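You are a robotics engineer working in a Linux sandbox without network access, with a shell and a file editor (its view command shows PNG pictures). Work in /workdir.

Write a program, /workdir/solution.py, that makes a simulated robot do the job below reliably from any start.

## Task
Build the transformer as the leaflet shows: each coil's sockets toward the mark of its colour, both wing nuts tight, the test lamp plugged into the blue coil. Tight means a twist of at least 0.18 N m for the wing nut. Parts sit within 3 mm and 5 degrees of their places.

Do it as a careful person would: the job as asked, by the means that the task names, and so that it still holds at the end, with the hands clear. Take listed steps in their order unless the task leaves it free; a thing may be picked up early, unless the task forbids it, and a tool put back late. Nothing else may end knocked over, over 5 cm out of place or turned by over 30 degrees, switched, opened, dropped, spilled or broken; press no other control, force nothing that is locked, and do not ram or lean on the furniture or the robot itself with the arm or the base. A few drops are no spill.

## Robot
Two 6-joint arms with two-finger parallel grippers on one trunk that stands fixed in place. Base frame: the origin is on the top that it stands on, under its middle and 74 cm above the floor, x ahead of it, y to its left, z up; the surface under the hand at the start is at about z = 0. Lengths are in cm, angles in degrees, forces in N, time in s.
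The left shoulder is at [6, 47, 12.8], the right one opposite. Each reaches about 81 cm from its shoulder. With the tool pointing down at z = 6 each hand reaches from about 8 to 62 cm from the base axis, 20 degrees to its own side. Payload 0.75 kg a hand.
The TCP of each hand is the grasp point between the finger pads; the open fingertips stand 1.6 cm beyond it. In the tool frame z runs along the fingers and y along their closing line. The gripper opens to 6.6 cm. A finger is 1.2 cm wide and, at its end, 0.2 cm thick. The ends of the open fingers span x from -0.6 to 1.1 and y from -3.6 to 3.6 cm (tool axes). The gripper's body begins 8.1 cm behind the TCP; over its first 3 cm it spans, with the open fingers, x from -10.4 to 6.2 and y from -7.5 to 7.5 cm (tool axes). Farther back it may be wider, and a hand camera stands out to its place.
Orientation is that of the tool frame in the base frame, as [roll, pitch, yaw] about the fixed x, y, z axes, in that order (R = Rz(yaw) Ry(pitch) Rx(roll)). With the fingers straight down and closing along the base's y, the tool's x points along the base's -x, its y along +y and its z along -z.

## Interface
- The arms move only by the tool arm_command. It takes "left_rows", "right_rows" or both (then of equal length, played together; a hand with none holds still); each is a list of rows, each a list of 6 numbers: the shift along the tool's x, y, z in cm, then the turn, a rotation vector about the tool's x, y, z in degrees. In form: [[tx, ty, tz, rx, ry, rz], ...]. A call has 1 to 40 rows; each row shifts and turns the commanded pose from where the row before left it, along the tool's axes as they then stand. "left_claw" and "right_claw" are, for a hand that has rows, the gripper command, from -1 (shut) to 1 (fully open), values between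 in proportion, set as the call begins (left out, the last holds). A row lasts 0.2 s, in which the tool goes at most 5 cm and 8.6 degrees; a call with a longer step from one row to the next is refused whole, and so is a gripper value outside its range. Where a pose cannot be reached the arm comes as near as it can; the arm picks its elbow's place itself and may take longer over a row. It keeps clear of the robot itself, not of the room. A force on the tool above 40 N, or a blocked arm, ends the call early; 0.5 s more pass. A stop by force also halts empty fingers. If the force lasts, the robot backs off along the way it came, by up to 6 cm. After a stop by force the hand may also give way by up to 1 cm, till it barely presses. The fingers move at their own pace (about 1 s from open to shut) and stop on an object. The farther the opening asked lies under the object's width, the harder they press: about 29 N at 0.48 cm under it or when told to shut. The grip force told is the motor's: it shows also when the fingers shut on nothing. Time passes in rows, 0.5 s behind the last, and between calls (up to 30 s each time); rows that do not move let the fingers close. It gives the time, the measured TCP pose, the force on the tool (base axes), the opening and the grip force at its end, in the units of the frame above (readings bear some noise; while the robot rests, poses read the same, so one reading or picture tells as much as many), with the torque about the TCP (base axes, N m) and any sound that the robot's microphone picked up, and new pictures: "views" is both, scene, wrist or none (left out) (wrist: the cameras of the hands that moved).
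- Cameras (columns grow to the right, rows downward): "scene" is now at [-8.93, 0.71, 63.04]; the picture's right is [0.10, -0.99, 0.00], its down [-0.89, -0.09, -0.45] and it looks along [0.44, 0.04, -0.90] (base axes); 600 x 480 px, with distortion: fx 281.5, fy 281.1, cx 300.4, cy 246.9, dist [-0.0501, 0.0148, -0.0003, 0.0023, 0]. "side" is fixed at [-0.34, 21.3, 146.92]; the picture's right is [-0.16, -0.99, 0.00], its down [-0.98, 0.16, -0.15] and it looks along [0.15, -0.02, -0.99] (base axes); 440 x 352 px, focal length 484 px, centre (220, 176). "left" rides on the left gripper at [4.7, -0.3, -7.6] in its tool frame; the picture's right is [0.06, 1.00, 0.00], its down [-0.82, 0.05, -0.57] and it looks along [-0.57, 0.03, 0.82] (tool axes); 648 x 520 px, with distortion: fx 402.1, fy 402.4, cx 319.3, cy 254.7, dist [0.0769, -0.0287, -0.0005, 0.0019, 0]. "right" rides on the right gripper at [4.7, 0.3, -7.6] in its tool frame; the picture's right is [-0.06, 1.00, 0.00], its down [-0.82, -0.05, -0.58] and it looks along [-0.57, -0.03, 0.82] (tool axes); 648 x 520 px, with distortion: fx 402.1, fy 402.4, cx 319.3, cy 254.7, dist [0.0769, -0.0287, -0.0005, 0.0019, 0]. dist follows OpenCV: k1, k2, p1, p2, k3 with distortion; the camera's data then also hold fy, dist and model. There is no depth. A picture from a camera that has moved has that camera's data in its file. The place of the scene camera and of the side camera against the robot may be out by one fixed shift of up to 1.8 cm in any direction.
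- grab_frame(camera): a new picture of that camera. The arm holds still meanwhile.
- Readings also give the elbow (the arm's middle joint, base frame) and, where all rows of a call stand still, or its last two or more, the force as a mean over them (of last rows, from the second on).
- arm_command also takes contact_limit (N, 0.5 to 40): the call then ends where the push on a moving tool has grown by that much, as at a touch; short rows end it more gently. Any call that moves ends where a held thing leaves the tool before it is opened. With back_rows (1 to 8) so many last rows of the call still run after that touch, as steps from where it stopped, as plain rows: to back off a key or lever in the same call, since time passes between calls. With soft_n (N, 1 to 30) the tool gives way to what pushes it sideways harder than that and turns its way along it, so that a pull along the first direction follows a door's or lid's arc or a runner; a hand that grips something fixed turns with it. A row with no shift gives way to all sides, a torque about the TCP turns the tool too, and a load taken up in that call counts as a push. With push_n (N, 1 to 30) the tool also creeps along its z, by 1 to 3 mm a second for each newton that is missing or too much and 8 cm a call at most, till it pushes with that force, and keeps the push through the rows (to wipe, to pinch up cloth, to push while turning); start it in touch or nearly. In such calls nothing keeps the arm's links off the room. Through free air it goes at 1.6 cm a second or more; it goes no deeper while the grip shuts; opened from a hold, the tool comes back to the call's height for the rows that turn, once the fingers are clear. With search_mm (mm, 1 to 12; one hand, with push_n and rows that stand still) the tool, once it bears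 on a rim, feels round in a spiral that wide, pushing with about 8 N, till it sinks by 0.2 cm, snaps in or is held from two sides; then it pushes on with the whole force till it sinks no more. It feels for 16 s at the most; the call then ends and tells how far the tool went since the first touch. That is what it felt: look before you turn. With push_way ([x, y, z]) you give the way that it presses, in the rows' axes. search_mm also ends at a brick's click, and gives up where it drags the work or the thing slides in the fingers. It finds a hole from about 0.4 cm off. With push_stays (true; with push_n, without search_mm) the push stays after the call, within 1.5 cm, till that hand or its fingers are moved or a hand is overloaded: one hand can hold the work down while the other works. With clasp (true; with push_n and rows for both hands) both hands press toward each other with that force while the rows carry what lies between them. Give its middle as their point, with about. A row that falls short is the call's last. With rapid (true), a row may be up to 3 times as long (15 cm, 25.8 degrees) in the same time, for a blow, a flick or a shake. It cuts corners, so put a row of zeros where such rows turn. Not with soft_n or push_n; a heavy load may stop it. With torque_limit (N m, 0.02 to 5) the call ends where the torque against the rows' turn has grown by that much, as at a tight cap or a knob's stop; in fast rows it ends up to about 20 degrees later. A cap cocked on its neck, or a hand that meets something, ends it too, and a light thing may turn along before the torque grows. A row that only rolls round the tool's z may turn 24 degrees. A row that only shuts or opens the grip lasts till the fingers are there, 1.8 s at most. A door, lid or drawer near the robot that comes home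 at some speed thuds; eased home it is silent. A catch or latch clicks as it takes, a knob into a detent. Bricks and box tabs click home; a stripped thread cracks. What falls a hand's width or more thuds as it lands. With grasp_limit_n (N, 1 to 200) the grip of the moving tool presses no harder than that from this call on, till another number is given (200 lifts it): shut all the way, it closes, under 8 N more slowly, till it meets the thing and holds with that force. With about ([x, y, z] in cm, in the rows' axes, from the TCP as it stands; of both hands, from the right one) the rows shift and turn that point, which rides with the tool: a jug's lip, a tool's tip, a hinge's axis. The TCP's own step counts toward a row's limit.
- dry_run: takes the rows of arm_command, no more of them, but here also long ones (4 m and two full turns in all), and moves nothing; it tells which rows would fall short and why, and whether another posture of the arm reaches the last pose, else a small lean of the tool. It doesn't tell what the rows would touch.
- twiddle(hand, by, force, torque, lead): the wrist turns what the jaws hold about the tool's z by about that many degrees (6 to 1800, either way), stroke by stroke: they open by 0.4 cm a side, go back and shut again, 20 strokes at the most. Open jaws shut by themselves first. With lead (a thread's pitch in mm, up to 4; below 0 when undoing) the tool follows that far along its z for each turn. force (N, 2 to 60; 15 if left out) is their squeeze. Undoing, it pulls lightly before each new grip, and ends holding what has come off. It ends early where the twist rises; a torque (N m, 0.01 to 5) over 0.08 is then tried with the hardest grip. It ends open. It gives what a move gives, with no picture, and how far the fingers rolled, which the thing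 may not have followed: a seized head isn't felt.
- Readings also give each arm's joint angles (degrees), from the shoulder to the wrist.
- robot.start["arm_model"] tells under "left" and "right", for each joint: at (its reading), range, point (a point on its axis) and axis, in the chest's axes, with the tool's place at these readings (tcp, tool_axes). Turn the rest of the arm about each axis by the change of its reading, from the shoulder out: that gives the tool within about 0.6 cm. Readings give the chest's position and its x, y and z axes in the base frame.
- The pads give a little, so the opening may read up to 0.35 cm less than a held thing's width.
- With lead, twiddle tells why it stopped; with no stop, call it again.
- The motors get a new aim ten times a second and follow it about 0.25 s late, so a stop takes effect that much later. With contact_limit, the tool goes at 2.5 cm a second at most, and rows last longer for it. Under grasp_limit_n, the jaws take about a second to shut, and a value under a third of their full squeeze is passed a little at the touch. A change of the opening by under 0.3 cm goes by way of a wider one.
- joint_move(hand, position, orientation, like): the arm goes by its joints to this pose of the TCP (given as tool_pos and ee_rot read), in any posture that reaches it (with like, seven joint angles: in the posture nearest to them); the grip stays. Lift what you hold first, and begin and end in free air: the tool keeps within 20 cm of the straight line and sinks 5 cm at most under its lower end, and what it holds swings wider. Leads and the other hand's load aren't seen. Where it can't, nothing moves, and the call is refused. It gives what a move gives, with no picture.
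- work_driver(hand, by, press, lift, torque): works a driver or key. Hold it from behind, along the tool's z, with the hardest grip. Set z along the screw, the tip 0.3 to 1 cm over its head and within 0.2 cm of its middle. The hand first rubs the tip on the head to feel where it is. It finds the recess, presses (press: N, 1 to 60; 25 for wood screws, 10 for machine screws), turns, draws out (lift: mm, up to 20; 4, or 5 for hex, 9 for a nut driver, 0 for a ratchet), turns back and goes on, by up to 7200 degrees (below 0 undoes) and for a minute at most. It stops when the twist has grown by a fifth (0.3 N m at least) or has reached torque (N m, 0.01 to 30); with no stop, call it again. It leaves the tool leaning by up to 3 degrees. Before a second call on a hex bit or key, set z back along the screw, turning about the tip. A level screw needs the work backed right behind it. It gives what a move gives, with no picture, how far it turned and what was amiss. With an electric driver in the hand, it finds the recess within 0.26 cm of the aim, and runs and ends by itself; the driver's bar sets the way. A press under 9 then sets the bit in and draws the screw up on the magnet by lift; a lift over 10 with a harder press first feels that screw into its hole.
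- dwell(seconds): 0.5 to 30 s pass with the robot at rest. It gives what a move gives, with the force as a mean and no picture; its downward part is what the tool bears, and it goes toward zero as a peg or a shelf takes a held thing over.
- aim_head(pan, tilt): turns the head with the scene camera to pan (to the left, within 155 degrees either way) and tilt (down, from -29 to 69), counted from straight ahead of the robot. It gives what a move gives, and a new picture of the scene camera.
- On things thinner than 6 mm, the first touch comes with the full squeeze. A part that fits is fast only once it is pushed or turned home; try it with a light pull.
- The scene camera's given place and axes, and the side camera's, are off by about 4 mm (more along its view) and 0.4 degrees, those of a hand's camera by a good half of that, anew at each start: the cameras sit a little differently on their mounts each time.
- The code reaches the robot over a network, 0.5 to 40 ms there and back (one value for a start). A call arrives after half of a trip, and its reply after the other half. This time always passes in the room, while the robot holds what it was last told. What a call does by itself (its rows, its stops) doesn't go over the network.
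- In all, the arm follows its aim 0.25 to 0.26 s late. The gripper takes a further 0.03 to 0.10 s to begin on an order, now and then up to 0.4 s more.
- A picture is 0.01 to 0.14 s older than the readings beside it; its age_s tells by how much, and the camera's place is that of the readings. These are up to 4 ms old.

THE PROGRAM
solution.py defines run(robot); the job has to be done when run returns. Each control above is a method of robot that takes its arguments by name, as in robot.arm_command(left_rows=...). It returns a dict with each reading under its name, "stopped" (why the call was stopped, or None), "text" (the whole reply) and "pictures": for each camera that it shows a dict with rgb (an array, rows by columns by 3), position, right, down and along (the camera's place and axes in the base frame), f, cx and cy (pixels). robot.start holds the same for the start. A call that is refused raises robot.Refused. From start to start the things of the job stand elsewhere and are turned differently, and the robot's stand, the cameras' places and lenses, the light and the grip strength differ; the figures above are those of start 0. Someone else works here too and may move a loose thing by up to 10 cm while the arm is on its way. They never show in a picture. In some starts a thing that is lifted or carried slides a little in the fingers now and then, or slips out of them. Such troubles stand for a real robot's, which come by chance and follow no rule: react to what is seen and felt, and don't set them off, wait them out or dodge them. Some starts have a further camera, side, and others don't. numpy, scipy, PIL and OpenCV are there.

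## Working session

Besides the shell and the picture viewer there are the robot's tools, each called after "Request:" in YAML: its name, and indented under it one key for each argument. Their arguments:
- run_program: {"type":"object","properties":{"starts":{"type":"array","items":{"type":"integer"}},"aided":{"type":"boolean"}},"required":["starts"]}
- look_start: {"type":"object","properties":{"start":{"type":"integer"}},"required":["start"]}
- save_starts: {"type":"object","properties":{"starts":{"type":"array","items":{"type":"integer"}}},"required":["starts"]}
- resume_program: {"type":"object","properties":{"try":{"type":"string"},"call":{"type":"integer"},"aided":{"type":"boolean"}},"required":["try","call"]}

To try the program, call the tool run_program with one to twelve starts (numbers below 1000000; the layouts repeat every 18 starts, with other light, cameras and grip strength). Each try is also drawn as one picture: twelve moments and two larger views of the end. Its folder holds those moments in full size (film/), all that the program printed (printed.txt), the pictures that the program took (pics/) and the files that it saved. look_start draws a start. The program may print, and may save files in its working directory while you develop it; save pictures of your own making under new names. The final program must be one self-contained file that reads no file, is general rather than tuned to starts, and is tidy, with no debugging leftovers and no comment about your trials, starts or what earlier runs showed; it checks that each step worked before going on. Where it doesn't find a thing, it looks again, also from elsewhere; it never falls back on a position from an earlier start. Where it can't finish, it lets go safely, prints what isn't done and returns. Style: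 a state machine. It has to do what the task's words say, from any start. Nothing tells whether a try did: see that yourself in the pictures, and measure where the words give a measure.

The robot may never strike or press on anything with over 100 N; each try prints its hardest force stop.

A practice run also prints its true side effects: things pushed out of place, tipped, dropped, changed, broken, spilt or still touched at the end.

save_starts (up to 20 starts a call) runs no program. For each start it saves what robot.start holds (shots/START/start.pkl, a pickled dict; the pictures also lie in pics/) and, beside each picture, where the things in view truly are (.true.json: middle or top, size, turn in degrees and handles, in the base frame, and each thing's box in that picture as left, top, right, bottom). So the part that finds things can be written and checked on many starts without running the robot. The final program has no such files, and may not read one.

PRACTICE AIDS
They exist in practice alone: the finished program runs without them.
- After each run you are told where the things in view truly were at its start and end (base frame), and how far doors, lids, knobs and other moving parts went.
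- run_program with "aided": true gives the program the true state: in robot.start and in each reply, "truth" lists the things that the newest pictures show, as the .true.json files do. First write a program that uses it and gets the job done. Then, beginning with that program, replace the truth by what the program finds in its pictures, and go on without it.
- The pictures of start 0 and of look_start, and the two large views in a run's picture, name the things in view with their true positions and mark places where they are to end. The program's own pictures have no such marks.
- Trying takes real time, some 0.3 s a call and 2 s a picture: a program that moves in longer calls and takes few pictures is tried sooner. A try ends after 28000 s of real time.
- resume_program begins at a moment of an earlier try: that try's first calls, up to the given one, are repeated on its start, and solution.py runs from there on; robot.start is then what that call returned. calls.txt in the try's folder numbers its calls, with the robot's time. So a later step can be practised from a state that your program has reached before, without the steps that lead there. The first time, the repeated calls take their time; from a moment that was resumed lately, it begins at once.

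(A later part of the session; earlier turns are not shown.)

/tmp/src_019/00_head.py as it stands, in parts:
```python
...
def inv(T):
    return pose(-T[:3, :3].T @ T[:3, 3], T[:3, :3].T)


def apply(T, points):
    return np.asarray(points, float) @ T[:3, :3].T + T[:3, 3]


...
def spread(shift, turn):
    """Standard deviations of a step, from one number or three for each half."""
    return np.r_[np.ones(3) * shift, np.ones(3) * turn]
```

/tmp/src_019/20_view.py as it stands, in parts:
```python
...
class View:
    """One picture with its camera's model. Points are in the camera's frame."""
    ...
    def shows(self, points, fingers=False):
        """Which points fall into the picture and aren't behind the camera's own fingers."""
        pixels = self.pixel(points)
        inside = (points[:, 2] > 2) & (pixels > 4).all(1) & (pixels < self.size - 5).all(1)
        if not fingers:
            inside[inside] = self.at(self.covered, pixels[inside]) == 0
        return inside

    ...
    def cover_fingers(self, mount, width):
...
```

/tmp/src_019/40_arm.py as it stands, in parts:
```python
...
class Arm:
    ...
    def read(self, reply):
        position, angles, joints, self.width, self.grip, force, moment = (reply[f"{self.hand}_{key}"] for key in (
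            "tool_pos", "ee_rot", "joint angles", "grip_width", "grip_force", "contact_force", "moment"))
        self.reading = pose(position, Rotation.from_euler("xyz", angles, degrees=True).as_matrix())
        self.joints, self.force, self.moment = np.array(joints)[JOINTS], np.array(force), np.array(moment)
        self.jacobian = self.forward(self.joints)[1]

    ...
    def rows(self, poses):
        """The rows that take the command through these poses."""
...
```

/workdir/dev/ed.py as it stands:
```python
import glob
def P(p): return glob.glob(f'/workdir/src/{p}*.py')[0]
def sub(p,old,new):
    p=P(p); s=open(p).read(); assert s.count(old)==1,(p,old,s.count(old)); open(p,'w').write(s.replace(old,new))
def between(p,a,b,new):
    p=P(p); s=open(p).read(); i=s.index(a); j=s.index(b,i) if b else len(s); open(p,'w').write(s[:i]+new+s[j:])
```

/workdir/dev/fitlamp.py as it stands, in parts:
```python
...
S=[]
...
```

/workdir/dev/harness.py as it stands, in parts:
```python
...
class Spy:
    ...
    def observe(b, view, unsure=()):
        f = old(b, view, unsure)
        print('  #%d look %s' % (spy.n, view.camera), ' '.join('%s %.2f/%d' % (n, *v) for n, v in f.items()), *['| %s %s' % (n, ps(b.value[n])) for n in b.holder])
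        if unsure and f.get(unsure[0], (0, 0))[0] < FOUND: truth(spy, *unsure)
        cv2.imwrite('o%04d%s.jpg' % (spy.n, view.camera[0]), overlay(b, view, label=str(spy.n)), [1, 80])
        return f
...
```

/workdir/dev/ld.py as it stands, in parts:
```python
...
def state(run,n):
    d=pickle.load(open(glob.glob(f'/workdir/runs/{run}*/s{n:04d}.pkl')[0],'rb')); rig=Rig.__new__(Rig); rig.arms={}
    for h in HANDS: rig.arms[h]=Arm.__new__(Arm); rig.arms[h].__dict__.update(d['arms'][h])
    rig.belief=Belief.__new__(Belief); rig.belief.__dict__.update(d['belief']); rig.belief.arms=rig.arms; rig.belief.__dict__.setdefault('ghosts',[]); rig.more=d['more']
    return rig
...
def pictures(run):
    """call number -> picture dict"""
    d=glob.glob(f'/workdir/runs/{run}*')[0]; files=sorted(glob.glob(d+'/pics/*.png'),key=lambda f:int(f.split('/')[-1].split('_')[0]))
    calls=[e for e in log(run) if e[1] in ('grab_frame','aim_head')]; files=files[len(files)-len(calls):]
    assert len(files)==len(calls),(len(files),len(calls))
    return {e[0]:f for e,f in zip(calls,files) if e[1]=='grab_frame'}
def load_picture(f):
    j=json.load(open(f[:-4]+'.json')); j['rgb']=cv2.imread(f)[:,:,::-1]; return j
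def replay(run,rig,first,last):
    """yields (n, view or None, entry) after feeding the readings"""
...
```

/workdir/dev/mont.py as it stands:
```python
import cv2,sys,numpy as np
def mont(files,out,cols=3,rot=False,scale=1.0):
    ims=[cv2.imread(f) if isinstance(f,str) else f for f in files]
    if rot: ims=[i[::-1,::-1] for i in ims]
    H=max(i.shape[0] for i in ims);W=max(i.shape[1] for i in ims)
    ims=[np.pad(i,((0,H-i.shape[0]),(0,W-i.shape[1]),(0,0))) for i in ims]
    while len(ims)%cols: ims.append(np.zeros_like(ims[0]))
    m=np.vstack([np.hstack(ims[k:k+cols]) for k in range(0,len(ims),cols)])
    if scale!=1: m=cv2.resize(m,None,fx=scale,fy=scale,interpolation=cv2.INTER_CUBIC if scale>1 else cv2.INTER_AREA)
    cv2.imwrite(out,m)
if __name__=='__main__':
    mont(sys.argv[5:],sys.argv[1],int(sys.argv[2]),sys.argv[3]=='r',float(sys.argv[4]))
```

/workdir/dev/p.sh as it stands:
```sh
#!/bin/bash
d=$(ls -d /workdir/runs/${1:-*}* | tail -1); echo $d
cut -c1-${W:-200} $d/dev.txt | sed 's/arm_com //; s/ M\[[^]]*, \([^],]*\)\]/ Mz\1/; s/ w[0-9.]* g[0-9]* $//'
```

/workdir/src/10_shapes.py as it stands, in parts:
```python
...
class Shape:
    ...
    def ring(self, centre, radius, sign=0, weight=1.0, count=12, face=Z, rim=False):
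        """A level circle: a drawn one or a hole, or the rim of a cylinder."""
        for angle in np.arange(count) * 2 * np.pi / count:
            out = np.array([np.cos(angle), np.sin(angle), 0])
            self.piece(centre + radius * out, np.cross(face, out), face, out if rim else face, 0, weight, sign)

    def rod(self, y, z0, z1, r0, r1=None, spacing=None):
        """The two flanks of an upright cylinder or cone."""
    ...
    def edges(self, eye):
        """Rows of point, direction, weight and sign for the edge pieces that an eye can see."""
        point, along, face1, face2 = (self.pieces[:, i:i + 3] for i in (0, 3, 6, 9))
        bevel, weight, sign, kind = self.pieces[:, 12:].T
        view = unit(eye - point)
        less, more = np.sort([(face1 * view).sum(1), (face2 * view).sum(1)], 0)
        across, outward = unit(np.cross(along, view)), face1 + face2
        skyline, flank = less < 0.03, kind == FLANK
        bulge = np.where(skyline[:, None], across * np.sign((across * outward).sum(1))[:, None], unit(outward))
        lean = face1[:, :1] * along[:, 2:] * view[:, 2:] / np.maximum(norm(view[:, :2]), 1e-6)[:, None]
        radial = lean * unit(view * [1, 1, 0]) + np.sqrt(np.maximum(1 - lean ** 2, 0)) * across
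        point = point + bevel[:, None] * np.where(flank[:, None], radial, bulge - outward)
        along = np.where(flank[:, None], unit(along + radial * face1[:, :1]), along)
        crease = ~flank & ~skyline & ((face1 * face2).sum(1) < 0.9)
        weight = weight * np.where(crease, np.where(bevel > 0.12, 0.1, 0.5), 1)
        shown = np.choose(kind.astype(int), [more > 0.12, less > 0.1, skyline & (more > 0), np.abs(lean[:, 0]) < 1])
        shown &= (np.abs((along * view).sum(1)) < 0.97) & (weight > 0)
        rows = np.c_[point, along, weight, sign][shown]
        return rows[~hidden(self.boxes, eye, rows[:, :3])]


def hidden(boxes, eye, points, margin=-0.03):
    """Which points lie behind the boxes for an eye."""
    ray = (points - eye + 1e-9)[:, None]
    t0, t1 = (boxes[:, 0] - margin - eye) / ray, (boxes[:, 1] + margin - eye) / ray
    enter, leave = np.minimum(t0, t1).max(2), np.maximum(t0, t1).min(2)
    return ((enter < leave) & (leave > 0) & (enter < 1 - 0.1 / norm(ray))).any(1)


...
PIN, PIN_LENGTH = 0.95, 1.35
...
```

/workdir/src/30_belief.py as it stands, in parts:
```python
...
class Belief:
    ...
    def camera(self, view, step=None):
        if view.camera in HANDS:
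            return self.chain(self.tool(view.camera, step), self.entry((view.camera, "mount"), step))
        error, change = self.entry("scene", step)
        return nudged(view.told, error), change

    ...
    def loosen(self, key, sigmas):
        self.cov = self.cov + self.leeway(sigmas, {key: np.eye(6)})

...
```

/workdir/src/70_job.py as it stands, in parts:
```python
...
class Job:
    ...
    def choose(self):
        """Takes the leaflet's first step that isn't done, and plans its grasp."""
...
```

```bash
cd /workdir; dev/p.sh 021 | grep -v "^  #[0-9]* [0-9]*s " | cut -c1-210
```

```text
/workdir/runs/021_start6
victims ['lamp']
== STATE 465 pick lamp
  #468 look right lamp holder 0.69/35 lamp 0.89/49
  #470 look right lamp holder 0.67/33 lamp 0.77/47
     held {'lamp': array([ 0.71, 42.4 ])}
  #476 look right lamp holder 0.85/65 | lamp (0.06 -0.01 1.99 | 179.9 9.7 -0.3)
== STATE 476 carry lamp
   TRUE test lamp [22.1, -27.5, 6.1] -90.0 0 [3.7, 8.6]
   TRUE core stand [25.3, -2.0, 7.2] -90.0 0 [1.0, 13.4]
== STATE 476 place lamp
DROP lamp (21.90 -13.94 10.57 | 2.2 -7.8 -115.5) 17 27
Trouble at the lamp: injected drop.
   TRUE test lamp [27.3, -25.0, 1.9] 65.0 90 [1.0, 2.7]
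   TRUE core stand [25.3, -2.0, 7.2] -90.0 0 [1.0, 13.4]
== STATE 479 recover lamp
== STATE 481 survey lamp
  #486 look scene stand 0.63/194 lamp holder 0.78/82 red coil 0.65/141 blue coil 0.64/133 clamp bar 0.74/62 core 0.56/14 yoke 0.68/18 first nut 0.57/76 second nut 0.59/59
  #486 look right stand 0.69/152 lamp holder 0.78/72 red coil 0.81/113 blue coil 0.81/123 clamp bar 0.70/63 core 0.86/10 yoke 0.70/25 first nut 0.61/69 second nut 0.62/78
  #486 look left stand 0.56/153 lamp holder 0.71/72 red coil 0.76/118 blue coil 0.72/112 clamp bar 0.82/51 yoke 0.38/21 first nut 0.45/63 second nut 0.64/77
   TRUE test lamp [27.3, -25.0, 1.9] 65.0 90 [1.0, 2.7]
     support {'stand': 0.34, 'lamp holder': 0.99, 'red coil': 0.87, 'blue coil': 0.83, 'clamp bar': 0.6, 'core': 0.06, 'yoke': 0.13, 'first nut': 0.39, 'second nut': 0.6} 
     cand lamp right 0.31 (27.25 -24.85 1.01 | -0.0 -0.0 155.5) False
     cand lamp right 0.35 (26.31 -24.72 1.83 | 134.9 90.0 111.4) False
     cand lamp scene 0.40 (26.33 -24.71 1.83 | 90.0 90.0 65.8) False
     cand lamp scene 0.55 (26.32 -24.71 1.78 | 92.3 87.9 68.4) True
== STATE 486 choose lamp
     grasp right (-1.10 0.00 1.88 | 180.0 50.0 180.0) lamp holder (0.00 0.00 0.00 | 0.0 0.0 0.0)
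== STATE 486 pick lamp
  #489 look right lamp holder 0.88/62 lamp 0.73/45
  #491 look right lamp holder 0.77/80 lamp 0.68/29
     held {'lamp': array([ 0.66, 25.  ])}
  #498 look right lamp holder 0.86/80 | lamp (0.78 0.01 1.96 | 179.8 -49.8 -180.0)
== STATE 498 carry lamp
   TRUE test lamp [27.3, -25.0, 4.2] 65.0 90 [3.3, 5.0]
   TRUE core stand [25.3, -2.0, 7.2] -90.0 0 [1.0, 13.4]
== STATE 498 place lamp
     held {'lamp': array([ 0.71, 26.  ])}
  #500 look right lamp holder 0.77/59 | lamp (0.82 0.03 1.91 | -179.9 -47.8 -179.8)
  #501 look scene stand 0.65/193 red coil 0.65/141 blue coil 0.63/133 clamp bar 0.74/62 core 0.56/14 yoke 0.65/18 first nut 0.61/76 second nut 0.59/59 | lamp (0.82 0.03 1.91 | -179.9 -47.8 -179.8)
     before (0.16 0.01 3.14 | 0.9 -1.7 0.0) [0.09 0.03 0.03]
     afar [0. 0.] (0.16 0.01 3.14 | 0.9 -1.7 0.0) [0.09 0.03 0.03]
  #502 look left stand 0.60/154 lamp holder 0.65/72 red coil 0.74/122 blue coil 0.66/106 clamp bar 0.79/53 core 0.70/5 yoke 0.54/19 first nut 0.45/13 second nut 0.69/77 | lamp (0.82 0.03 1.91 | -179.9
     before (0.17 0.01 3.14 | 0.9 -1.7 0.0) [0.09 0.03 0.03]
     afar [0. 0.] (0.17 0.01 3.14 | 0.9 -1.7 0.0) [0.09 0.03 0.03]
     held {'lamp': array([ 0.66, 25.  ])}
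  #508 look right lamp holder 0.74/73 | lamp (0.80 0.04 1.93 | -179.7 -47.2 -179.9)
     hover (0.01 -0.00 1.57 | 0.6 -0.1 0.7) [0.09 0.05 0.05 0.46 1.32 1.23]
     level (0.05 0.00 1.31 | 0.1 -0.5 0.6)
     level (0.15 0.13 1.31 | 0.2 -1.1 0.6)
     level (0.31 0.25 1.31 | 0.3 -1.9 0.2)
     held {'lamp': array([ 0.76, 25.  ])}
  #516 look right lamp holder 0.72/77 | lamp (0.78 0.04 1.96 | -179.9 -47.3 -179.9)
     end (0.30 0.22 1.25 | 0.2 -2.1 0.3)
  #517 look scene stand 0.63/195 red coil 0.65/141 blue coil 0.64/133 clamp bar 0.74/62 core 0.57/14 yoke 0.67/18 first nut 0.67/76 second nut 0.58/59 | lamp (0.78 0.04 1.96 | -179.9 -47.3 -179.9)
     before (0.30 0.22 1.25 | 0.2 -2.1 0.3) [0.08 0.02 0.02]
     afar [0.41 6.  ] (0.30 0.22 1.25 | 0.2 -2.1 0.3) [0.08 0.02 0.02]
  #518 look left stand 0.60/154 lamp holder 0.53/54 red coil 0.73/122 blue coil 0.70/104 clamp bar 0.81/53 core 0.64/4 yoke 0.65/19 first nut 0.53/15 second nut 0.71/77 | lamp (0.78 0.04 1.96 | -179.9
     before (0.30 0.22 1.25 | 0.2 -2.1 0.3) [0.08 0.02 0.02]
     afar [0.81 9.2 ] (0.32 0.22 1.25 | 0.2 -2.1 0.3) [0.07 0.02 0.02]
     held {'lamp': array([ 0.65, 37.  ])}
  #521 look right lamp holder 0.74/77 | lamp (0.79 0.03 1.97 | -179.8 -47.8 -180.0)
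     hover (-0.01 -0.03 1.61 | -0.3 -0.5 -0.4) [0.06 0.04 0.03 0.37 0.62 1.26]
     level (0.06 -0.07 1.29 | -0.8 -0.8 -0.7)
     level (0.20 0.06 1.26 | -0.5 -1.3 -0.6)
     level (0.36 0.23 1.23 | -0.1 -1.9 -1.2)
     held {'lamp': array([ 0.69, 26.  ])}
  #527 look right lamp holder 0.75/77 | lamp (0.78 0.04 1.97 | -179.5 -48.0 179.8)
     end (0.36 0.20 1.24 | 0.1 -2.0 -1.0)
  #528 look scene stand 0.65/195 red coil 0.66/141 blue coil 0.64/132 clamp bar 0.76/62 core 0.59/13 yoke 0.73/25 first nut 0.66/76 second nut 0.60/59 | lamp (0.78 0.04 1.97 | -179.5 -48.0 179.8)
     before (0.36 0.20 1.24 | 0.1 -2.0 -1.0) [0.06 0.02 0.02]
     afar [0.49 7.  ] (0.36 0.20 1.24 | 0.1 -2.0 -1.0) [0.06 0.02 0.02]
  #529 look left stand 0.62/154 lamp holder 0.52/53 red coil 0.74/122 blue coil 0.70/103 clamp bar 0.79/53 yoke 0.66/19 first nut 0.61/14 second nut 0.70/77 | lamp (0.78 0.04 1.97 | -179.5 -48.0 179.8
     before (0.36 0.20 1.24 | 0.2 -2.0 -1.0) [0.06 0.02 0.02]
     afar [ 0.78 10.3 ] (0.38 0.20 1.24 | 0.2 -1.9 -1.0) [0.05 0.02 0.02]
     held {'lamp': array([ 0.63, 27.  ])}
  #534 look right lamp holder 0.76/73 | lamp (0.77 0.04 1.98 | -179.4 -48.0 179.8)
     hover (0.09 -0.01 1.58 | -0.1 0.0 -0.1) [0.06 0.03 0.03 0.36 0.89 1.31]
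     level (0.05 0.12 1.30 | 0.1 -0.3 -0.2)
     level (0.17 0.23 1.28 | 0.1 -0.6 0.1)
     level (0.36 0.39 1.25 | 0.4 -1.4 -0.5)
     held {'lamp': array([ 0.77, 27.  ])}
  #540 look right lamp holder 0.76/76 | lamp (0.78 0.04 1.97 | -179.2 -47.8 179.6)
     end (0.48 0.37 1.26 | 0.4 -1.8 -0.3)
  #541 look scene stand 0.65/195 red coil 0.66/141 blue coil 0.65/132 clamp bar 0.77/62 core 0.62/13 yoke 0.74/26 first nut 0.66/76 second nut 0.54/61 | lamp (0.78 0.04 1.97 | -179.2 -47.8 179.6)
     before (0.48 0.37 1.26 | 0.4 -1.8 -0.3) [0.06 0.02 0.02]
     afar [0.45 6.5 ] (0.48 0.37 1.26 | 0.4 -1.8 -0.3) [0.06 0.02 0.02]
  #542 look left stand 0.63/154 lamp holder 0.49/50 red coil 0.73/122 blue coil 0.70/103 clamp bar 0.81/53 yoke 0.64/19 first nut 0.63/14 second nut 0.71/77 | lamp (0.78 0.04 1.97 | -179.2 -47.8 179.6
     before (0.48 0.37 1.26 | 0.4 -1.8 -0.3) [0.06 0.02 0.02]
     afar [ 0.77 10.3 ] (0.51 0.37 1.25 | 0.4 -1.7 -0.3) [0.06 0.02 0.02]
     widened right ['lamp'] [0.64 0.57 0.7  0.69]
     held {'lamp': array([ 0.77, 42.5 ])}
  #546 look right lamp holder 0.75/77 | lamp (0.41 0.04 2.34 | -178.9 -40.7 178.9)
     hover (-0.17 0.06 1.61 | 0.5 -0.7 0.4) [0.07 0.06 0.06 0.37 0.72 1.04]
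     level (-0.04 -0.02 1.24 | -0.5 -0.8 0.4)
     level (0.02 0.05 1.23 | -0.1 -0.9 0.0)
     level (0.29 0.10 1.13 | -0.4 -1.2 -0.4)
     level (0.29 0.11 1.15 | -0.2 -1.3 -0.7)
     level (0.33 0.14 1.11 | -0.6 -1.7 -0.9)
     widened right ['lamp'] [0.62 0.61 0.58 0.73]
     held {'lamp': array([ 0.81, 33.5 ])}
  #558 look right lamp holder 0.50/80 | lamp (0.77 0.03 1.89 | -178.5 -52.6 179.0)
     end (-0.36 0.15 1.20 | -0.1 10.3 -1.4)
  #559 look scene stand 0.65/196 red coil 0.67/141 blue coil 0.66/132 clamp bar 0.77/62 core 0.61/13 yoke 0.74/28 first nut 0.65/76 second nut 0.54/61 | lamp (0.77 0.03 1.89 | -178.5 -52.6 179.0)
     before (-0.35 0.15 1.20 | -0.1 10.3 -1.4) [0.16 0.07 0.07]
     afar [0. 0.] (-0.35 0.15 1.20 | -0.1 10.3 -1.4) [0.16 0.07 0.07]
  #560 look left stand 0.62/154 lamp holder 0.54/54 red coil 0.72/122 blue coil 0.70/102 clamp bar 0.80/53 yoke 0.69/19 first nut 0.52/13 second nut 0.71/77 | lamp (0.77 0.03 1.89 | -178.5 -52.6 179.0
     before (-0.35 0.15 1.20 | -0.1 10.3 -1.4) [0.16 0.07 0.07]
     afar [ 0.83 25.2 ] (-0.07 0.13 1.19 | -0.2 8.2 -1.4) [0.06 0.07 0.05]
     widened right ['lamp'] [0.73 0.68 0.73 0.72]
     held {'lamp': array([ 0.8, 33.5])}
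  #564 look right lamp holder 0.73/78 | lamp (0.75 0.03 1.91 | -178.5 -53.5 179.0)
     hover (0.02 0.14 1.58 | -0.1 0.6 -0.1) [0.15 0.04 0.04 0.31 1.7  1.  ]
     level (0.04 0.07 1.30 | -0.1 0.7 -0.0)
     level (0.01 -0.03 0.98 | -0.4 0.7 -0.5)
     level (-0.04 0.04 0.41 | -0.6 0.7 -1.0)
     level (-0.08 0.15 0.00 | -0.5 0.6 -1.1)
     held {'lamp': array([ 0.8, 33.5])}
  #570 look right lamp holder 0.56/27 | lamp (0.81 0.03 1.85 | -178.8 -54.5 179.0)
     end (-0.26 0.11 -0.01 | -0.9 1.5 -1.1)
   TRUE test lamp [22.2, -27.4, 3.8] 88.0 4 [1.3, 6.3]
   TRUE core stand [25.4, -2.0, 7.2] -90.0 0 [1.0, 13.4]
== STATE 570 release lamp
  #574 look right lamp 0.85/34
     released (-0.56 -21.62 -3.85 | -0.1 1.2 -0.8)
== STATE 574 choose lamp
     grasp right (-0.18 0.00 1.95 | 180.0 10.0 180.0) blue coil (-4.19 0.00 1.70 | 0.0 0.0 0.0)
== STATE 574 pick lamp
  #576 look right lamp holder 0.81/34 lamp 0.89/55
  #578 look right lamp holder 0.79/33 lamp 0.90/43
     held {'lamp': array([ 0.83, 41.9 ])}
  #584 look right lamp holder 0.89/65 | lamp (0.08 0.00 2.10 | 179.7 -10.6 -179.8)
== STATE 584 carry lamp
   TRUE test lamp [22.0, -27.4, 5.9] 89.0 0 [3.5, 8.4]
   TRUE core stand [25.4, -2.0, 7.2] -90.0 0 [1.0, 13.4]
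== STATE 584 place lamp
     held {'lamp': array([ 0.88, 42.  ])}
  #586 look right stand 0.83/48 red coil 0.71/102 blue coil 0.83/106 clamp bar 0.75/17 yoke 0.44/4 first nut 0.65/17 | lamp (0.09 0.00 2.10 | 179.6 -10.7 -179.8)
     held {'lamp': array([ 0.88, 42.  ])}
  #591 look right stand 0.89/56 red coil 0.73/84 blue coil 0.75/112 clamp bar 0.77/19 yoke 0.82/10 first nut 0.79/12 | lamp (0.09 0.00 2.09 | 179.7 -10.8 -179.8)
     hover (0.00 -0.01 1.61 | -1.0 -0.9 -0.2) [0.03 0.03 0.03 0.4  0.41 0.46]
     level (0.04 0.03 1.41 | -0.7 -1.0 -0.3)
     level (-0.02 0.08 1.08 | -0.9 -0.8 -0.3)
     level (-0.07 0.10 0.95 | -0.9 -0.8 -0.3)
     level (-0.05 0.06 0.13 | -0.7 -1.3 0.1)
     level (-0.09 0.04 -0.13 | -0.9 -1.2 -0.2)
     held {'lamp': array([ 0.89, 42.  ])}
  #598 look right stand 0.78/61 red coil 0.80/48 blue coil 0.52/69 clamp bar 0.67/20 yoke 0.85/12 | lamp (0.09 -0.00 2.09 | 179.6 -10.7 -179.8)
     end (0.00 0.01 -0.14 | -0.9 -1.1 -0.2)
   TRUE test lamp [22.4, -5.8, 7.6] 90.0 3 [5.1, 10.1]
   TRUE core stand [25.4, -2.0, 7.2] -90.0 0 [1.0, 13.4]
== STATE 598 plug lamp
     held {'lamp': array([ 0.89, 41.5 ])}
  #599 look right stand 0.78/61 red coil 0.78/48 blue coil 0.55/69 clamp bar 0.71/19 yoke 0.86/12 | lamp (0.09 -0.01 2.10 | 179.5 -10.7 -179.7)
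     square (-0.24 -0.03 0.01 | 0.2 -0.0 -2.4) (-0.24 0.14 -0.12 | -0.7 -1.0 -2.6)
     held {'lamp': array([ 0.88, 42.5 ])}
  #602 look right stand 0.81/60 red coil 0.79/47 blue coil 0.62/67 clamp bar 0.64/22 yoke 0.84/12 | lamp (0.10 -0.01 2.10 | 179.5 -11.1 -179.7)
     square (-0.22 0.04 0.01 | 0.2 -0.0 -0.8) (-0.23 0.10 -0.09 | -1.1 -0.1 -1.2)
  #606 look right stand 0.67/29 red coil 0.72/124 blue coil 0.72/86 clamp bar 0.79/31 core 0.63/9 yoke 0.72/14 first nut 0.64/61 lamp 0.89/50
   TRUE test lamp [22.5, -5.8, 7.7] 91.0 0 [5.2, 10.1]
   TRUE core stand [25.4, -2.0, 7.2] -90.0 0 [1.0, 13.4]
== STATE 606 confirm lamp
== STATE 606 choose lamp
== STATE 606 inspect lamp
  #611 look scene stand 0.63/195 lamp holder 0.73/82 red coil 0.65/140 blue coil 0.67/75 clamp bar 0.76/62 core 0.53/13 yoke 0.76/21 lamp 0.76/46 first nut 0.61/76 second nut 0.56/61
  #611 look right stand 0.67/139 lamp holder 0.80/72 red coil 0.79/107 blue coil 0.76/62 clamp bar 0.75/54 yoke 0.55/12 lamp 0.65/49 first nut 0.62/70 second nut 0.59/78
  #611 look left stand 0.62/150 lamp holder 0.69/72 red coil 0.76/120 blue coil 0.73/50 clamp bar 0.81/43 yoke 0.53/18 lamp 0.75/48 first nut 0.47/63 second nut 0.68/77
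   TRUE test lamp [22.5, -5.8, 7.7] 91.0 0 [5.2, 10.1]
     support {'stand': 0.36, 'lamp holder': 0.95, 'red coil': 0.84, 'blue coil': 0.42, 'clamp bar': 0.58, 'core': 0.01, 'yoke': 0.13, 'lamp': 0.84, 'first nut': 0.46, 'second nut': 0.59} 
== STATE 611 finish lamp
The transformer is built.
cpu 34.851572719
```

```bash
cd /workdir; python dev/mont.py /tmp/m.png 3 n 0.5 runs/021_start6/o0489r.jpg runs/021_start6/o0491r.jpg runs/021_start6/o0508r.jpg runs/021_start6/o0516r.jpg runs/021_start6/o0546r.jpg runs/021_start6/o0564r.jpg
```

```text
(no output)
```

View /tmp/m.png

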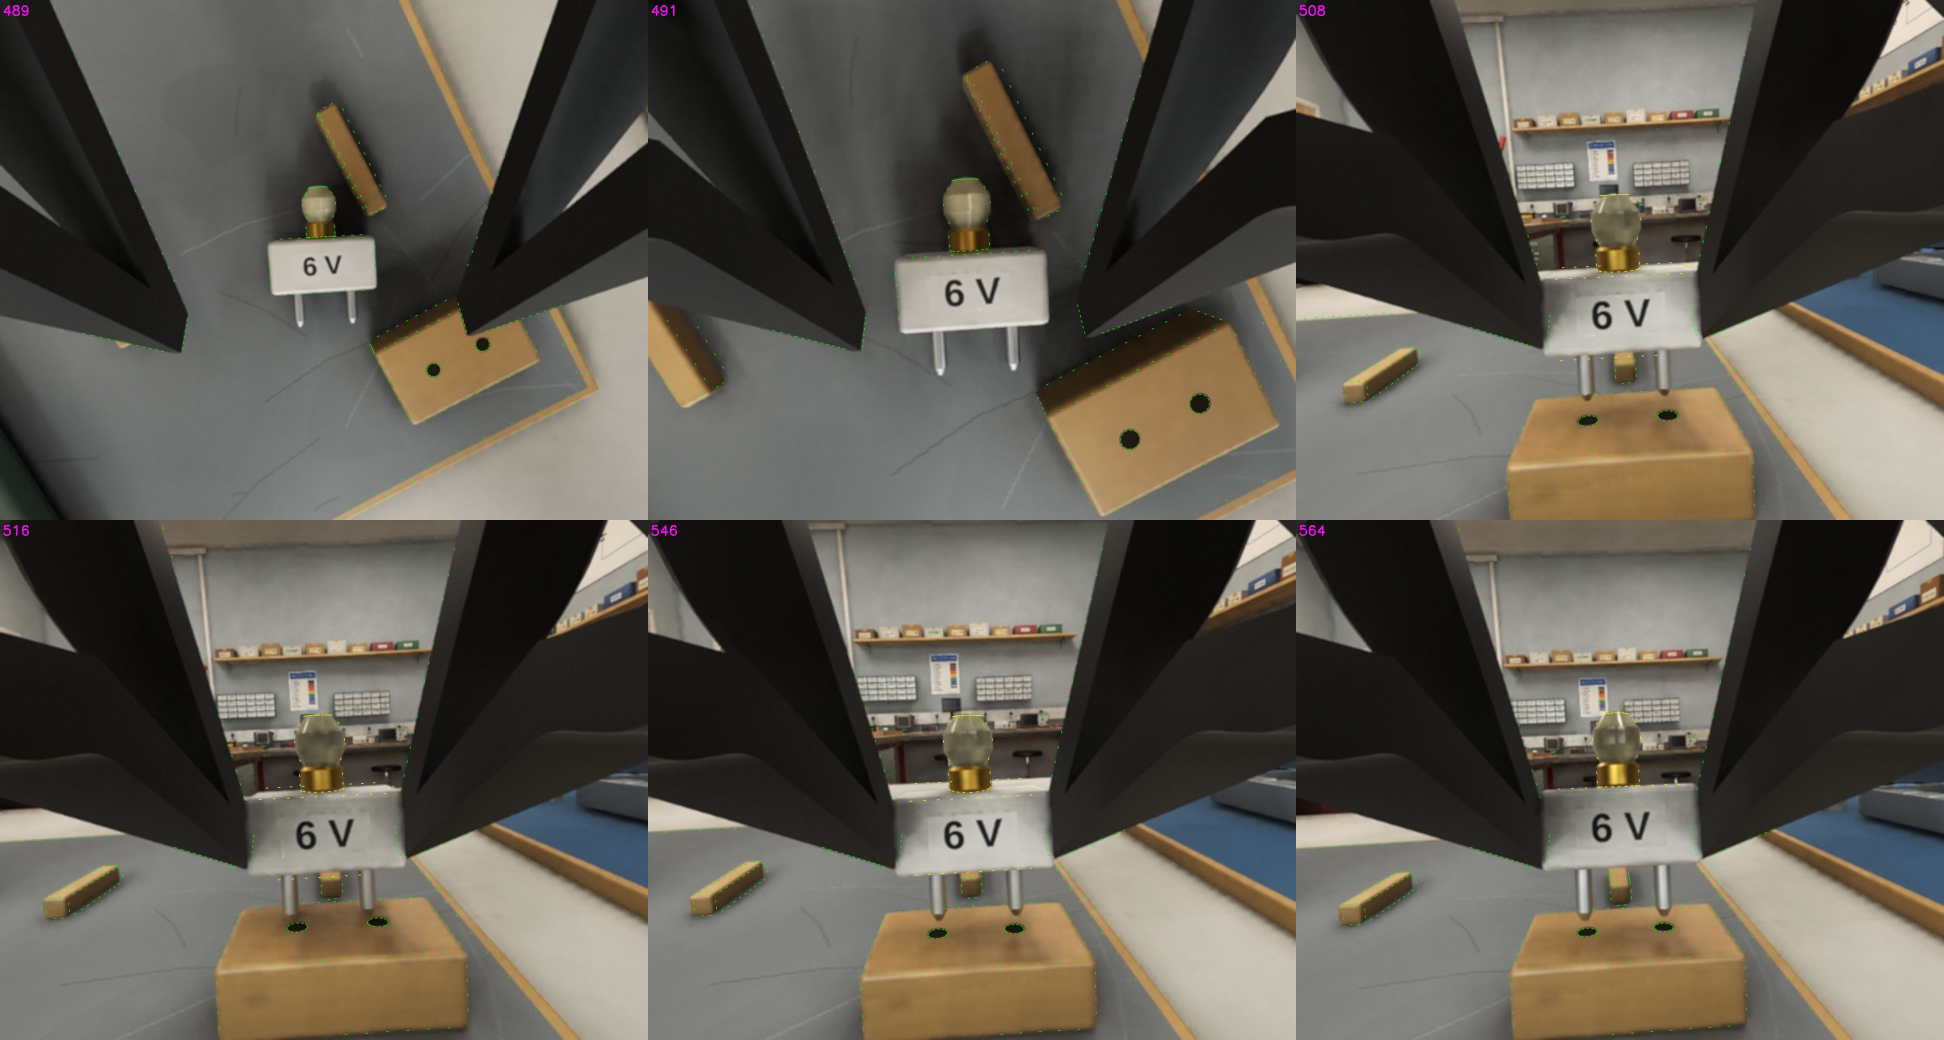

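```bash
cd /workdir; cat dev/bench.py; sed -n 1,60p dev/fitlamp.py | head -40
```

```text
exec(open('/workdir/dev/ld.py').read())
DEBUG=lambda *a:0
if len(sys.argv)>2: exec(open(sys.argv[2]).read())
rng=np.random.default_rng(1); res=collections.defaultdict(list); t0=time.time()
for st,n,name,vd,bd,ad in pickle.load(open('/tmp/set.pkl','rb')):
    v=View.__new__(View); v.__dict__.update(vd); v.image=np.float32(v.image); h=v.camera
    for rep in range(2):
        b=Belief.__new__(Belief); b.__dict__.update(pickle.loads(pickle.dumps(bd))); b.arms={}
        for k in HANDS: b.arms[k]=Arm.__new__(Arm); b.arms[k].__dict__.update(ad[k])
        f0=pooled(b.refine(v,b.work() if sys.argv[1]=='arm' else [name],b.still,(1,1))[2],SHAPES)
        if sys.argv[1]=='arm':
            ref=b.relative(h,'stand'); s=spread(.5,1.2); b.value[h,'residue']=b.value[h,'residue']+(inj:=s*rng.normal(size=6)); b.loosen((h,'residue'),spread(.1,.25))
            f=b.observe(v); err=gap(b.relative(h,'stand'),ref); ok=norm(err[:3])<.2; claimed=pooled(f,b.work())[0]>=FOUND
        else:
            ref=b.value[name]; sl,sw=((.4,4),(.3,10))[rep]; step=lever(ref[:3,3]-Z)@(inj:=spread([sl,0,sl],[0,sw,0])*rng.normal(size=6)); b.value[name]=nudged(ref,step)
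            f=b.follow(v,name,.08,1.5); err=gap(b.value[name],ref); ok=norm(err[:3])<.15 and norm(err[3:])<2.5; claimed=seen(name,f)
        if not ok: print(st,n,name,'inj',np.round(inj,1),'err',np.round(err,2),np.round(pooled(f,b.work() if sys.argv[1]=='arm' else [name]),2),'ref',np.round(f0,2),'doubt',b.doubt(name,'stand')[:3])
        res[name].append('ok' if ok else 'WRONG' if claimed else 'miss')
print({k:dict(collections.Counter(v)) for k,v in res.items()}); print(collections.Counter(sum(res.values(),[])),'%.0fs'%(time.time()-t0))
exec(open('/workdir/dev/ld.py').read())
DEBUG=lambda *a:0
import os
if not os.path.exists('/tmp/lampset.pkl'):
    S=[]
    for st in (1,2,4,5,6,7,8):
        run='018_start%d'%st
        ns=sorted(int(f[-8:-4]) for f in glob.glob(f'/workdir/runs/{run}/s0*.pkl'))
        for n0,n1 in zip(ns,ns[1:]):
            rig=state(run,n0); b=rig.belief; s=rig.more['state']; name=rig.more['job']['name']
            if name!='lamp' or st==1 and n0>440: continue
            def add(v,n): S.append((st,n,dict(v.__dict__,image=np.uint8(v.image),cache={}),inv(b.camera(v)[0])@b['lamp']))
            if s=='pick':
                k=0
                for n,v,e in replay(run,rig,n0,n1):
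                    if v is not None and k<2:
                        k+=1; b.loosen('lamp',spread([.3,.3,.02],[.1,.1,3])); b.observe(v,['lamp']); add(v,n)
            if s=='inspect' or s=='choose' and 'lamp' in rig.more['job']['built']:
                P=pictures(run); v=View('right',load_picture(P[n0])); v.cover_fingers(b.value['right','mount'],6.6); add(v,n0)
            if s=='plug':
                P=pictures(run); v=View('right',load_picture(P[n0])); v.cover_fingers(b.value['right','mount'],rig.arms['right'].width); add(v,n0)
    pickle.dump(S,open('/tmp/lampset.pkl','wb'))
S=[]
for st in (0,1,2,4,5,6,7,8):
    run='018_start%d'%st; b=state(run,9).belief
    for v in views(run,9):
        if v.camera=='right': S.append([st,9,v]+[inv(b.camera(v)[0])@b['lamp']]*2)
for st,n,vd,T in pickle.load(open('/tmp/lampset.pkl','rb')):
    v=View.__new__(View); v.__dict__.update(vd); v.image=np.float32(v.image); S.append([st,n,v,T,T])
names='hx hy h bev rc zc r0 z1 r1 z2 r2 z3 r3'.split()
p=np.array([.87,1.8,1.75,.15,.45,2.2,.3,2.75,.52,3.15,.5,3.6,.22])
def shape(p):
    hx,hy,h,bev,rc,zc,r0,z1,r1,z2,r2,z3,r3=p
    s=Shape(0.35); s.block([-hx,-hy,0],[hx,hy,h],bev,foot=1)
    s.rod(0,h,zc,rc,spacing=.2); s.ring([0,0,h],rc,count=20,face=-Z,rim=True); s.ring([0,0,zc],rc,weight=.5,count=20,rim=True)
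    s.bulb([(zc,r0),(z1,r1),(z2,r2),(z3,r3)])
    return s.done()
sig=np.array([.1,.03,.1,.03]+[.15]*7+[.003,.15]); p0=p.copy()
for it,sg in enumerate((4,4,3,3,2,2,1.5,1.2,1,1,1,1,1,1,1,1)):
    sh=shape(p); H=np.diag(1/sig**2); g=(p0-p)/sig**2; keep=[]; fits=[]
```

```bash
cd /workdir; sed -n 40,80p dev/fitlamp.py; ls -la /tmp/set.pkl /tmp/lampset.pkl; cp -r src /tmp/src_021; export OPENBLAS_NUM_THREADS=1; cat > /tmp/nop.py <<'E'
E
sed -i "s/b.arms={}$/b.arms={}; b.known.discard('lamp holder')/" dev/bench.py
(python dev/bench.py arm > /tmp/b_arm0.txt 2>&1 &) ; python dev/bench.py held > /tmp/b_held0.txt 2>&1; sleep 20; tail -2 /tmp/b_arm0.txt /tmp/b_held0.txt
```

```text
    sh=shape(p); H=np.diag(1/sig**2); g=(p0-p)/sig**2; keep=[]; fits=[]
    alts=[shape(p+1e-4*e) for e in np.eye(len(p))]
    for item in S:
        st,n,v,T,T0=item; eye=inv(T)[:3,3]; rows=sh.edges(eye); ok=v.shows(apply(T,rows[:,:3]))
        px,nr,sl=v.project(T,rows); off,tr,me=v.nearest_edges(px,nr,rows[:,7],sg); w=rows[:,6]*tr*ok/sg**2
        fits.append((me*ok)@rows[:,6]/(ok@rows[:,6]))
        B=np.zeros((len(rows),len(p)))
        for k,a in enumerate(alts):
            r2=a.edges(eye)
            if r2.shape==rows.shape: B[:,k]=((v.project(T,r2)[0]-px)*nr).sum(1)/1e-4
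        B[np.abs(B)>500]=0
        A=np.einsum('ni,nij->nj',nr,sl); P=np.diag(1/spread(.12,.6)**2)
        Haa=A.T@(A*w[:,None])+P; ga=A.T@(w*off)+P@gap(T0,T); Hab=A.T@(B*w[:,None])
        H+=B.T@(B*w[:,None])-Hab.T@np.linalg.solve(Haa,Hab); g+=B.T@(w*off)-Hab.T@np.linalg.solve(Haa,ga); keep.append((item,Haa,ga,Hab))
    d=np.linalg.solve(H,g); p=p+d
    for item,Haa,ga,Hab in keep: item[3]=nudged(item[3],np.linalg.solve(Haa,ga-Hab@d))
    it%5 or print(it,p,'%.3f'%np.mean(fits))
print(dict(zip(names,np.round(p,3)))); print(np.sqrt(np.diag(np.linalg.inv(H)))); print(np.round(fits,2))
sh=shape(p); ims=[]
for st,n,v,T,T0 in S[:14]:
    rows=sh.edges(inv(T)[:3,3]); px,nr,_=v.project(T,rows); c=np.int32(px.mean(0)); k=3
    im=cv2.resize(np.uint8(v.image)[:,:,::-1].copy(),None,fx=k,fy=k,interpolation=cv2.INTER_CUBIC)
    for a,q in zip(px,nr):
        t=q[::-1]*[1,-1]; cv2.line(im,tuple(int(x) for x in (a+.33-t)*k*16),tuple(int(x) for x in (a+.33+t)*k*16),(0,255,0),1,cv2.LINE_AA,4)
    im=cv2.getRectSubPix(im,(460,460),(float(c[0]*k),float(c[1]*k)))[::-1,::-1]; ims.append(im)
mont(ims[:4]+ims[10:14],'/tmp/m.jpg',4)
-rw-r--r-- 1 agent agent 35061206 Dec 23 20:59 /tmp/lampset.pkl
-rw-r--r-- 1 agent agent 77393094 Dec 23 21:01 /tmp/set.pkltail: option used in invalid context -- 2
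```

```bash
cd /workdir; tail -n 2 /tmp/b_arm0.txt; tail -n 2 /tmp/b_held0.txt; cat > /tmp/e1.py <<'E'
from ed import *
sub('10','''        rows = np.c_[point, along, weight, sign][shown]
        return rows[~hidden(self.boxes, eye, rows[:, :3])]''','''        shown[shown] = ~hidden(self.boxes, eye, np.where(flank[:, None], point, self.points)[shown])
        return np.c_[point, along, weight, sign][shown]''')
E
PYTHONPATH=dev python /tmp/e1.py
python - <<'E'
s=open('/workdir/dev/fitlamp.py').read()
s=s.replace("names='hx hy h bev rc zc r0 z1 r1 z2 r2 z3 r3'.split()","""for n0,n1,ns in ((486,498,(489,491)),):
    rig=state('021_start6',n0); b=rig.belief; k=0
    for n,v,e in replay('021_start6',rig,n0,n1):
        if n in ns: b.loosen('lamp',spread([.3,.3,.02],[.1,.1,3])); b.observe(v,['lamp']); S.insert(0,[0,n,v]+[inv(b.camera(v)[0])@b['lamp']]*2)
P=pictures('021_start6'); rig=state('021_start6',498); b=rig.belief
for n in (498,500,508,534):
    v=View('right',load_picture(P[n])); v.cover_fingers(b.value['right','mount'],3.45); S.insert(0,[0,n,v]+[inv(b.camera(v)[0])@b['lamp']]*2)
names='hx hy h bev rc zc r0 z1 r1 z2 r2 z3 r3 rp lp tp rt'.split()""")
s=s.replace("p=np.array([.87,1.8,1.75,.15,.45,2.2,.3,2.75,.52,3.15,.5,3.6,.22])","p=np.array([.83,1.79,1.9,.15,.505,2.35,.38,2.83,.575,3.24,.58,3.6,.33,.18,1.35,.25,.08])")
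s=s.replace("z3,r3=p","z3,r3,rp,lp,tp,rt=p").replace("; s.ring([0,0,zc],rc,weight=.5,count=20,rim=True)","").replace("(z3,r3)])","""(z3,r3)],.5)
    for k in (1,-1): s.rod(k*PIN,-lp+tp,0,rp,spacing=.25); s.rod(k*PIN,-lp,-lp+tp,rt,rp,spacing=.12)""")
s=s.replace("[.003,.15])","[.003,.15,.05,.03,.1,.05])").replace("ok=v.shows(apply(T,rows[:,:3]))","ok=v.shows(apply(T,rows[:,:3]))&((rows[:,2]>-.02)|(st==0 and n>400))")
s=s.replace("spread(.12,.6)","spread(.2,2.5 if st==0 and n>400 else .6)").replace("ims[:4]+ims[10:14]","ims[:6]+ims[-2:]").replace("S[:14]:","S[:20]:")
open('/workdir/dev/fitlamp2.py','w').write(s)
E
OPENBLAS_NUM_THREADS=1 python dev/fitlamp2.py
```

```text
{'core': {'ok': 14}, 'red coil': {'ok': 14}, 'blue coil': {'ok': 12}, 'yoke': {'ok': 14}, 'clamp bar': {'WRONG': 1, 'ok': 13}, 'first nut': {'ok': 13, 'WRONG': 1}, 'second nut': {'ok': 12}, 'lamp': {'ok': 12}}
Counter({'ok': 104, 'WRONG': 2}) 87s
0 [0.84 1.79 1.84 0.16 0.49 2.35 0.39 2.78 0.58 3.21 0.58 3.6  0.32 0.14 1.35 0.22 0.06] 0.828
5 [0.85 1.79 1.82 0.17 0.5  2.34 0.4  2.75 0.57 3.19 0.58 3.6  0.31 0.11 1.35 0.24 0.09] 0.851
10 [0.86 1.8  1.82 0.19 0.5  2.34 0.4  2.77 0.57 3.18 0.58 3.6  0.3  0.11 1.35 0.28 0.09] 0.794
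15 [0.87 1.8  1.82 0.19 0.5  2.34 0.4  2.76 0.57 3.18 0.58 3.6  0.3  0.11 1.35 0.29 0.09] 0.794
{'hx': np.float64(0.865), 'hy': np.float64(1.802), 'h': np.float64(1.816), 'bev': np.float64(0.194), 'rc': np.float64(0.497), 'zc': np.float64(2.336), 'r0': np.float64(0.398), 'z1': np.float64(2.765), 'r1': np.float64(0.574), 'z2': np.float64(3.182), 'r2': np.float64(0.583), 'z3': np.float64(3.599), 'r3': np.float64(0.299), 'rp': np.float64(0.111), 'lp': np.float64(1.347), 'tp': np.float64(0.287), 'rt': np.float64(0.088)}
[0.01 0.   0.01 0.01 0.   0.14 0.06 0.02 0.01 0.01 0.   0.   0.01 0.   0.03 0.08 0.01]
[0.74 0.7  0.72 0.74 0.8  0.89 0.64 0.76 0.69 0.74 0.68 0.65 0.7  0.81 0.82 0.88 0.88 0.72 0.83 0.88 0.84 0.88 0.83 0.83 0.87 0.74 0.86 0.87 0.86 0.68 0.53 0.86 0.89 0.77 0.85 0.9  0.83 0.9  0.84 0.86]
```

View /tmp/m.jpg

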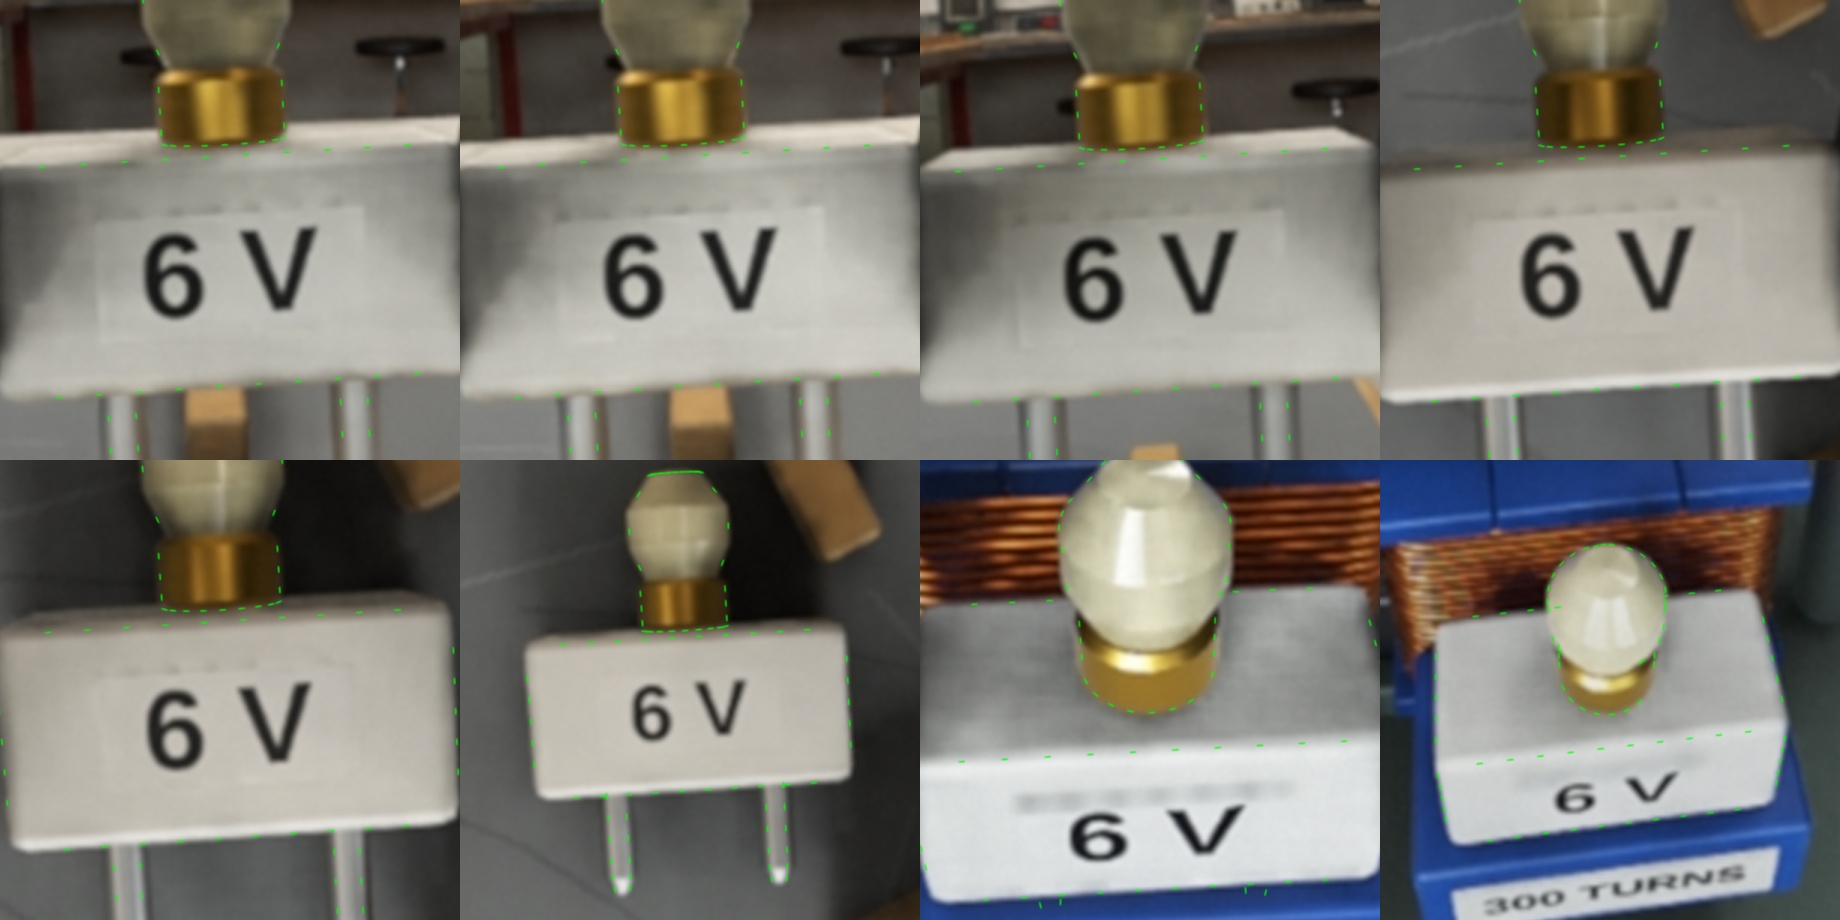

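```bash
cd /workdir; tail -n 2 /tmp/b_arm0.txt; cat > /tmp/e1.py <<'E'
from ed import *
sub('10','''        shown = np.choose(kind.astype(int), [more > 0.12, less > 0.1, skyline & (more > 0), np.abs(lean[:, 0]) < 1])
''','''        outline, inner = skyline & (more > 0.03), less > 0.1
        shown = np.choose(kind.astype(int), [outline | inner, inner, skyline & (more > 0), np.abs(lean[:, 0]) < 1])
''')
E
PYTHONPATH=dev python /tmp/e1.py; sed -i 's/\[.003,.15,.05,.03,.1,.05\]/[.003,.15,.003,.03,.1,.05]/; s/.33,.18,1.35/.33,.16,1.35/' dev/fitlamp2.py; OPENBLAS_NUM_THREADS=1 python dev/fitlamp2.py
```

```text
{'core': {'WRONG': 2, 'ok': 12}, 'red coil': {'ok': 13, 'WRONG': 1}, 'blue coil': {'WRONG': 5, 'ok': 6, 'miss': 1}, 'yoke': {'ok': 14}, 'clamp bar': {'ok': 14}, 'first nut': {'ok': 14}, 'second nut': {'ok': 12}, 'lamp': {'ok': 12}}
Counter({'ok': 97, 'WRONG': 8, 'miss': 1}) 151s
0 [0.84 1.79 1.84 0.15 0.49 2.35 0.39 2.78 0.58 3.21 0.58 3.6  0.32 0.16 1.35 0.26 0.05] 0.829
5 [0.85 1.79 1.82 0.16 0.49 2.35 0.39 2.75 0.57 3.19 0.58 3.6  0.31 0.16 1.34 0.37 0.07] 0.842
10 [0.86 1.8  1.81 0.18 0.5  2.34 0.4  2.77 0.57 3.18 0.58 3.6  0.3  0.15 1.34 0.24 0.03] 0.787
15 [0.86 1.8  1.81 0.19 0.5  2.34 0.4  2.77 0.57 3.18 0.58 3.6  0.3  0.15 1.34 0.23 0.03] 0.788
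{'hx': np.float64(0.864), 'hy': np.float64(1.801), 'h': np.float64(1.814), 'bev': np.float64(0.189), 'rc': np.float64(0.496), 'zc': np.float64(2.335), 'r0': np.float64(0.399), 'z1': np.float64(2.768), 'r1': np.float64(0.575), 'z2': np.float64(3.183), 'r2': np.float64(0.583), 'z3': np.float64(3.6), 'r3': np.float64(0.3), 'rp': np.float64(0.151), 'lp': np.float64(1.342), 'tp': np.float64(0.227), 'rt': np.float64(0.026)}
[0.01 0.   0.   0.01 0.   0.14 0.06 0.02 0.01 0.01 0.   0.   0.01 0.   0.03 0.03 0.02]
[0.68 0.66 0.71 0.73 0.78 0.85 0.65 0.76 0.7  0.74 0.68 0.66 0.7  0.82 0.83 0.86 0.86 0.72 0.83 0.87 0.86 0.88 0.82 0.83 0.86 0.74 0.84 0.86 0.86 0.68 0.53 0.86 0.89 0.77 0.86 0.9  0.84 0.89 0.83 0.85]
```

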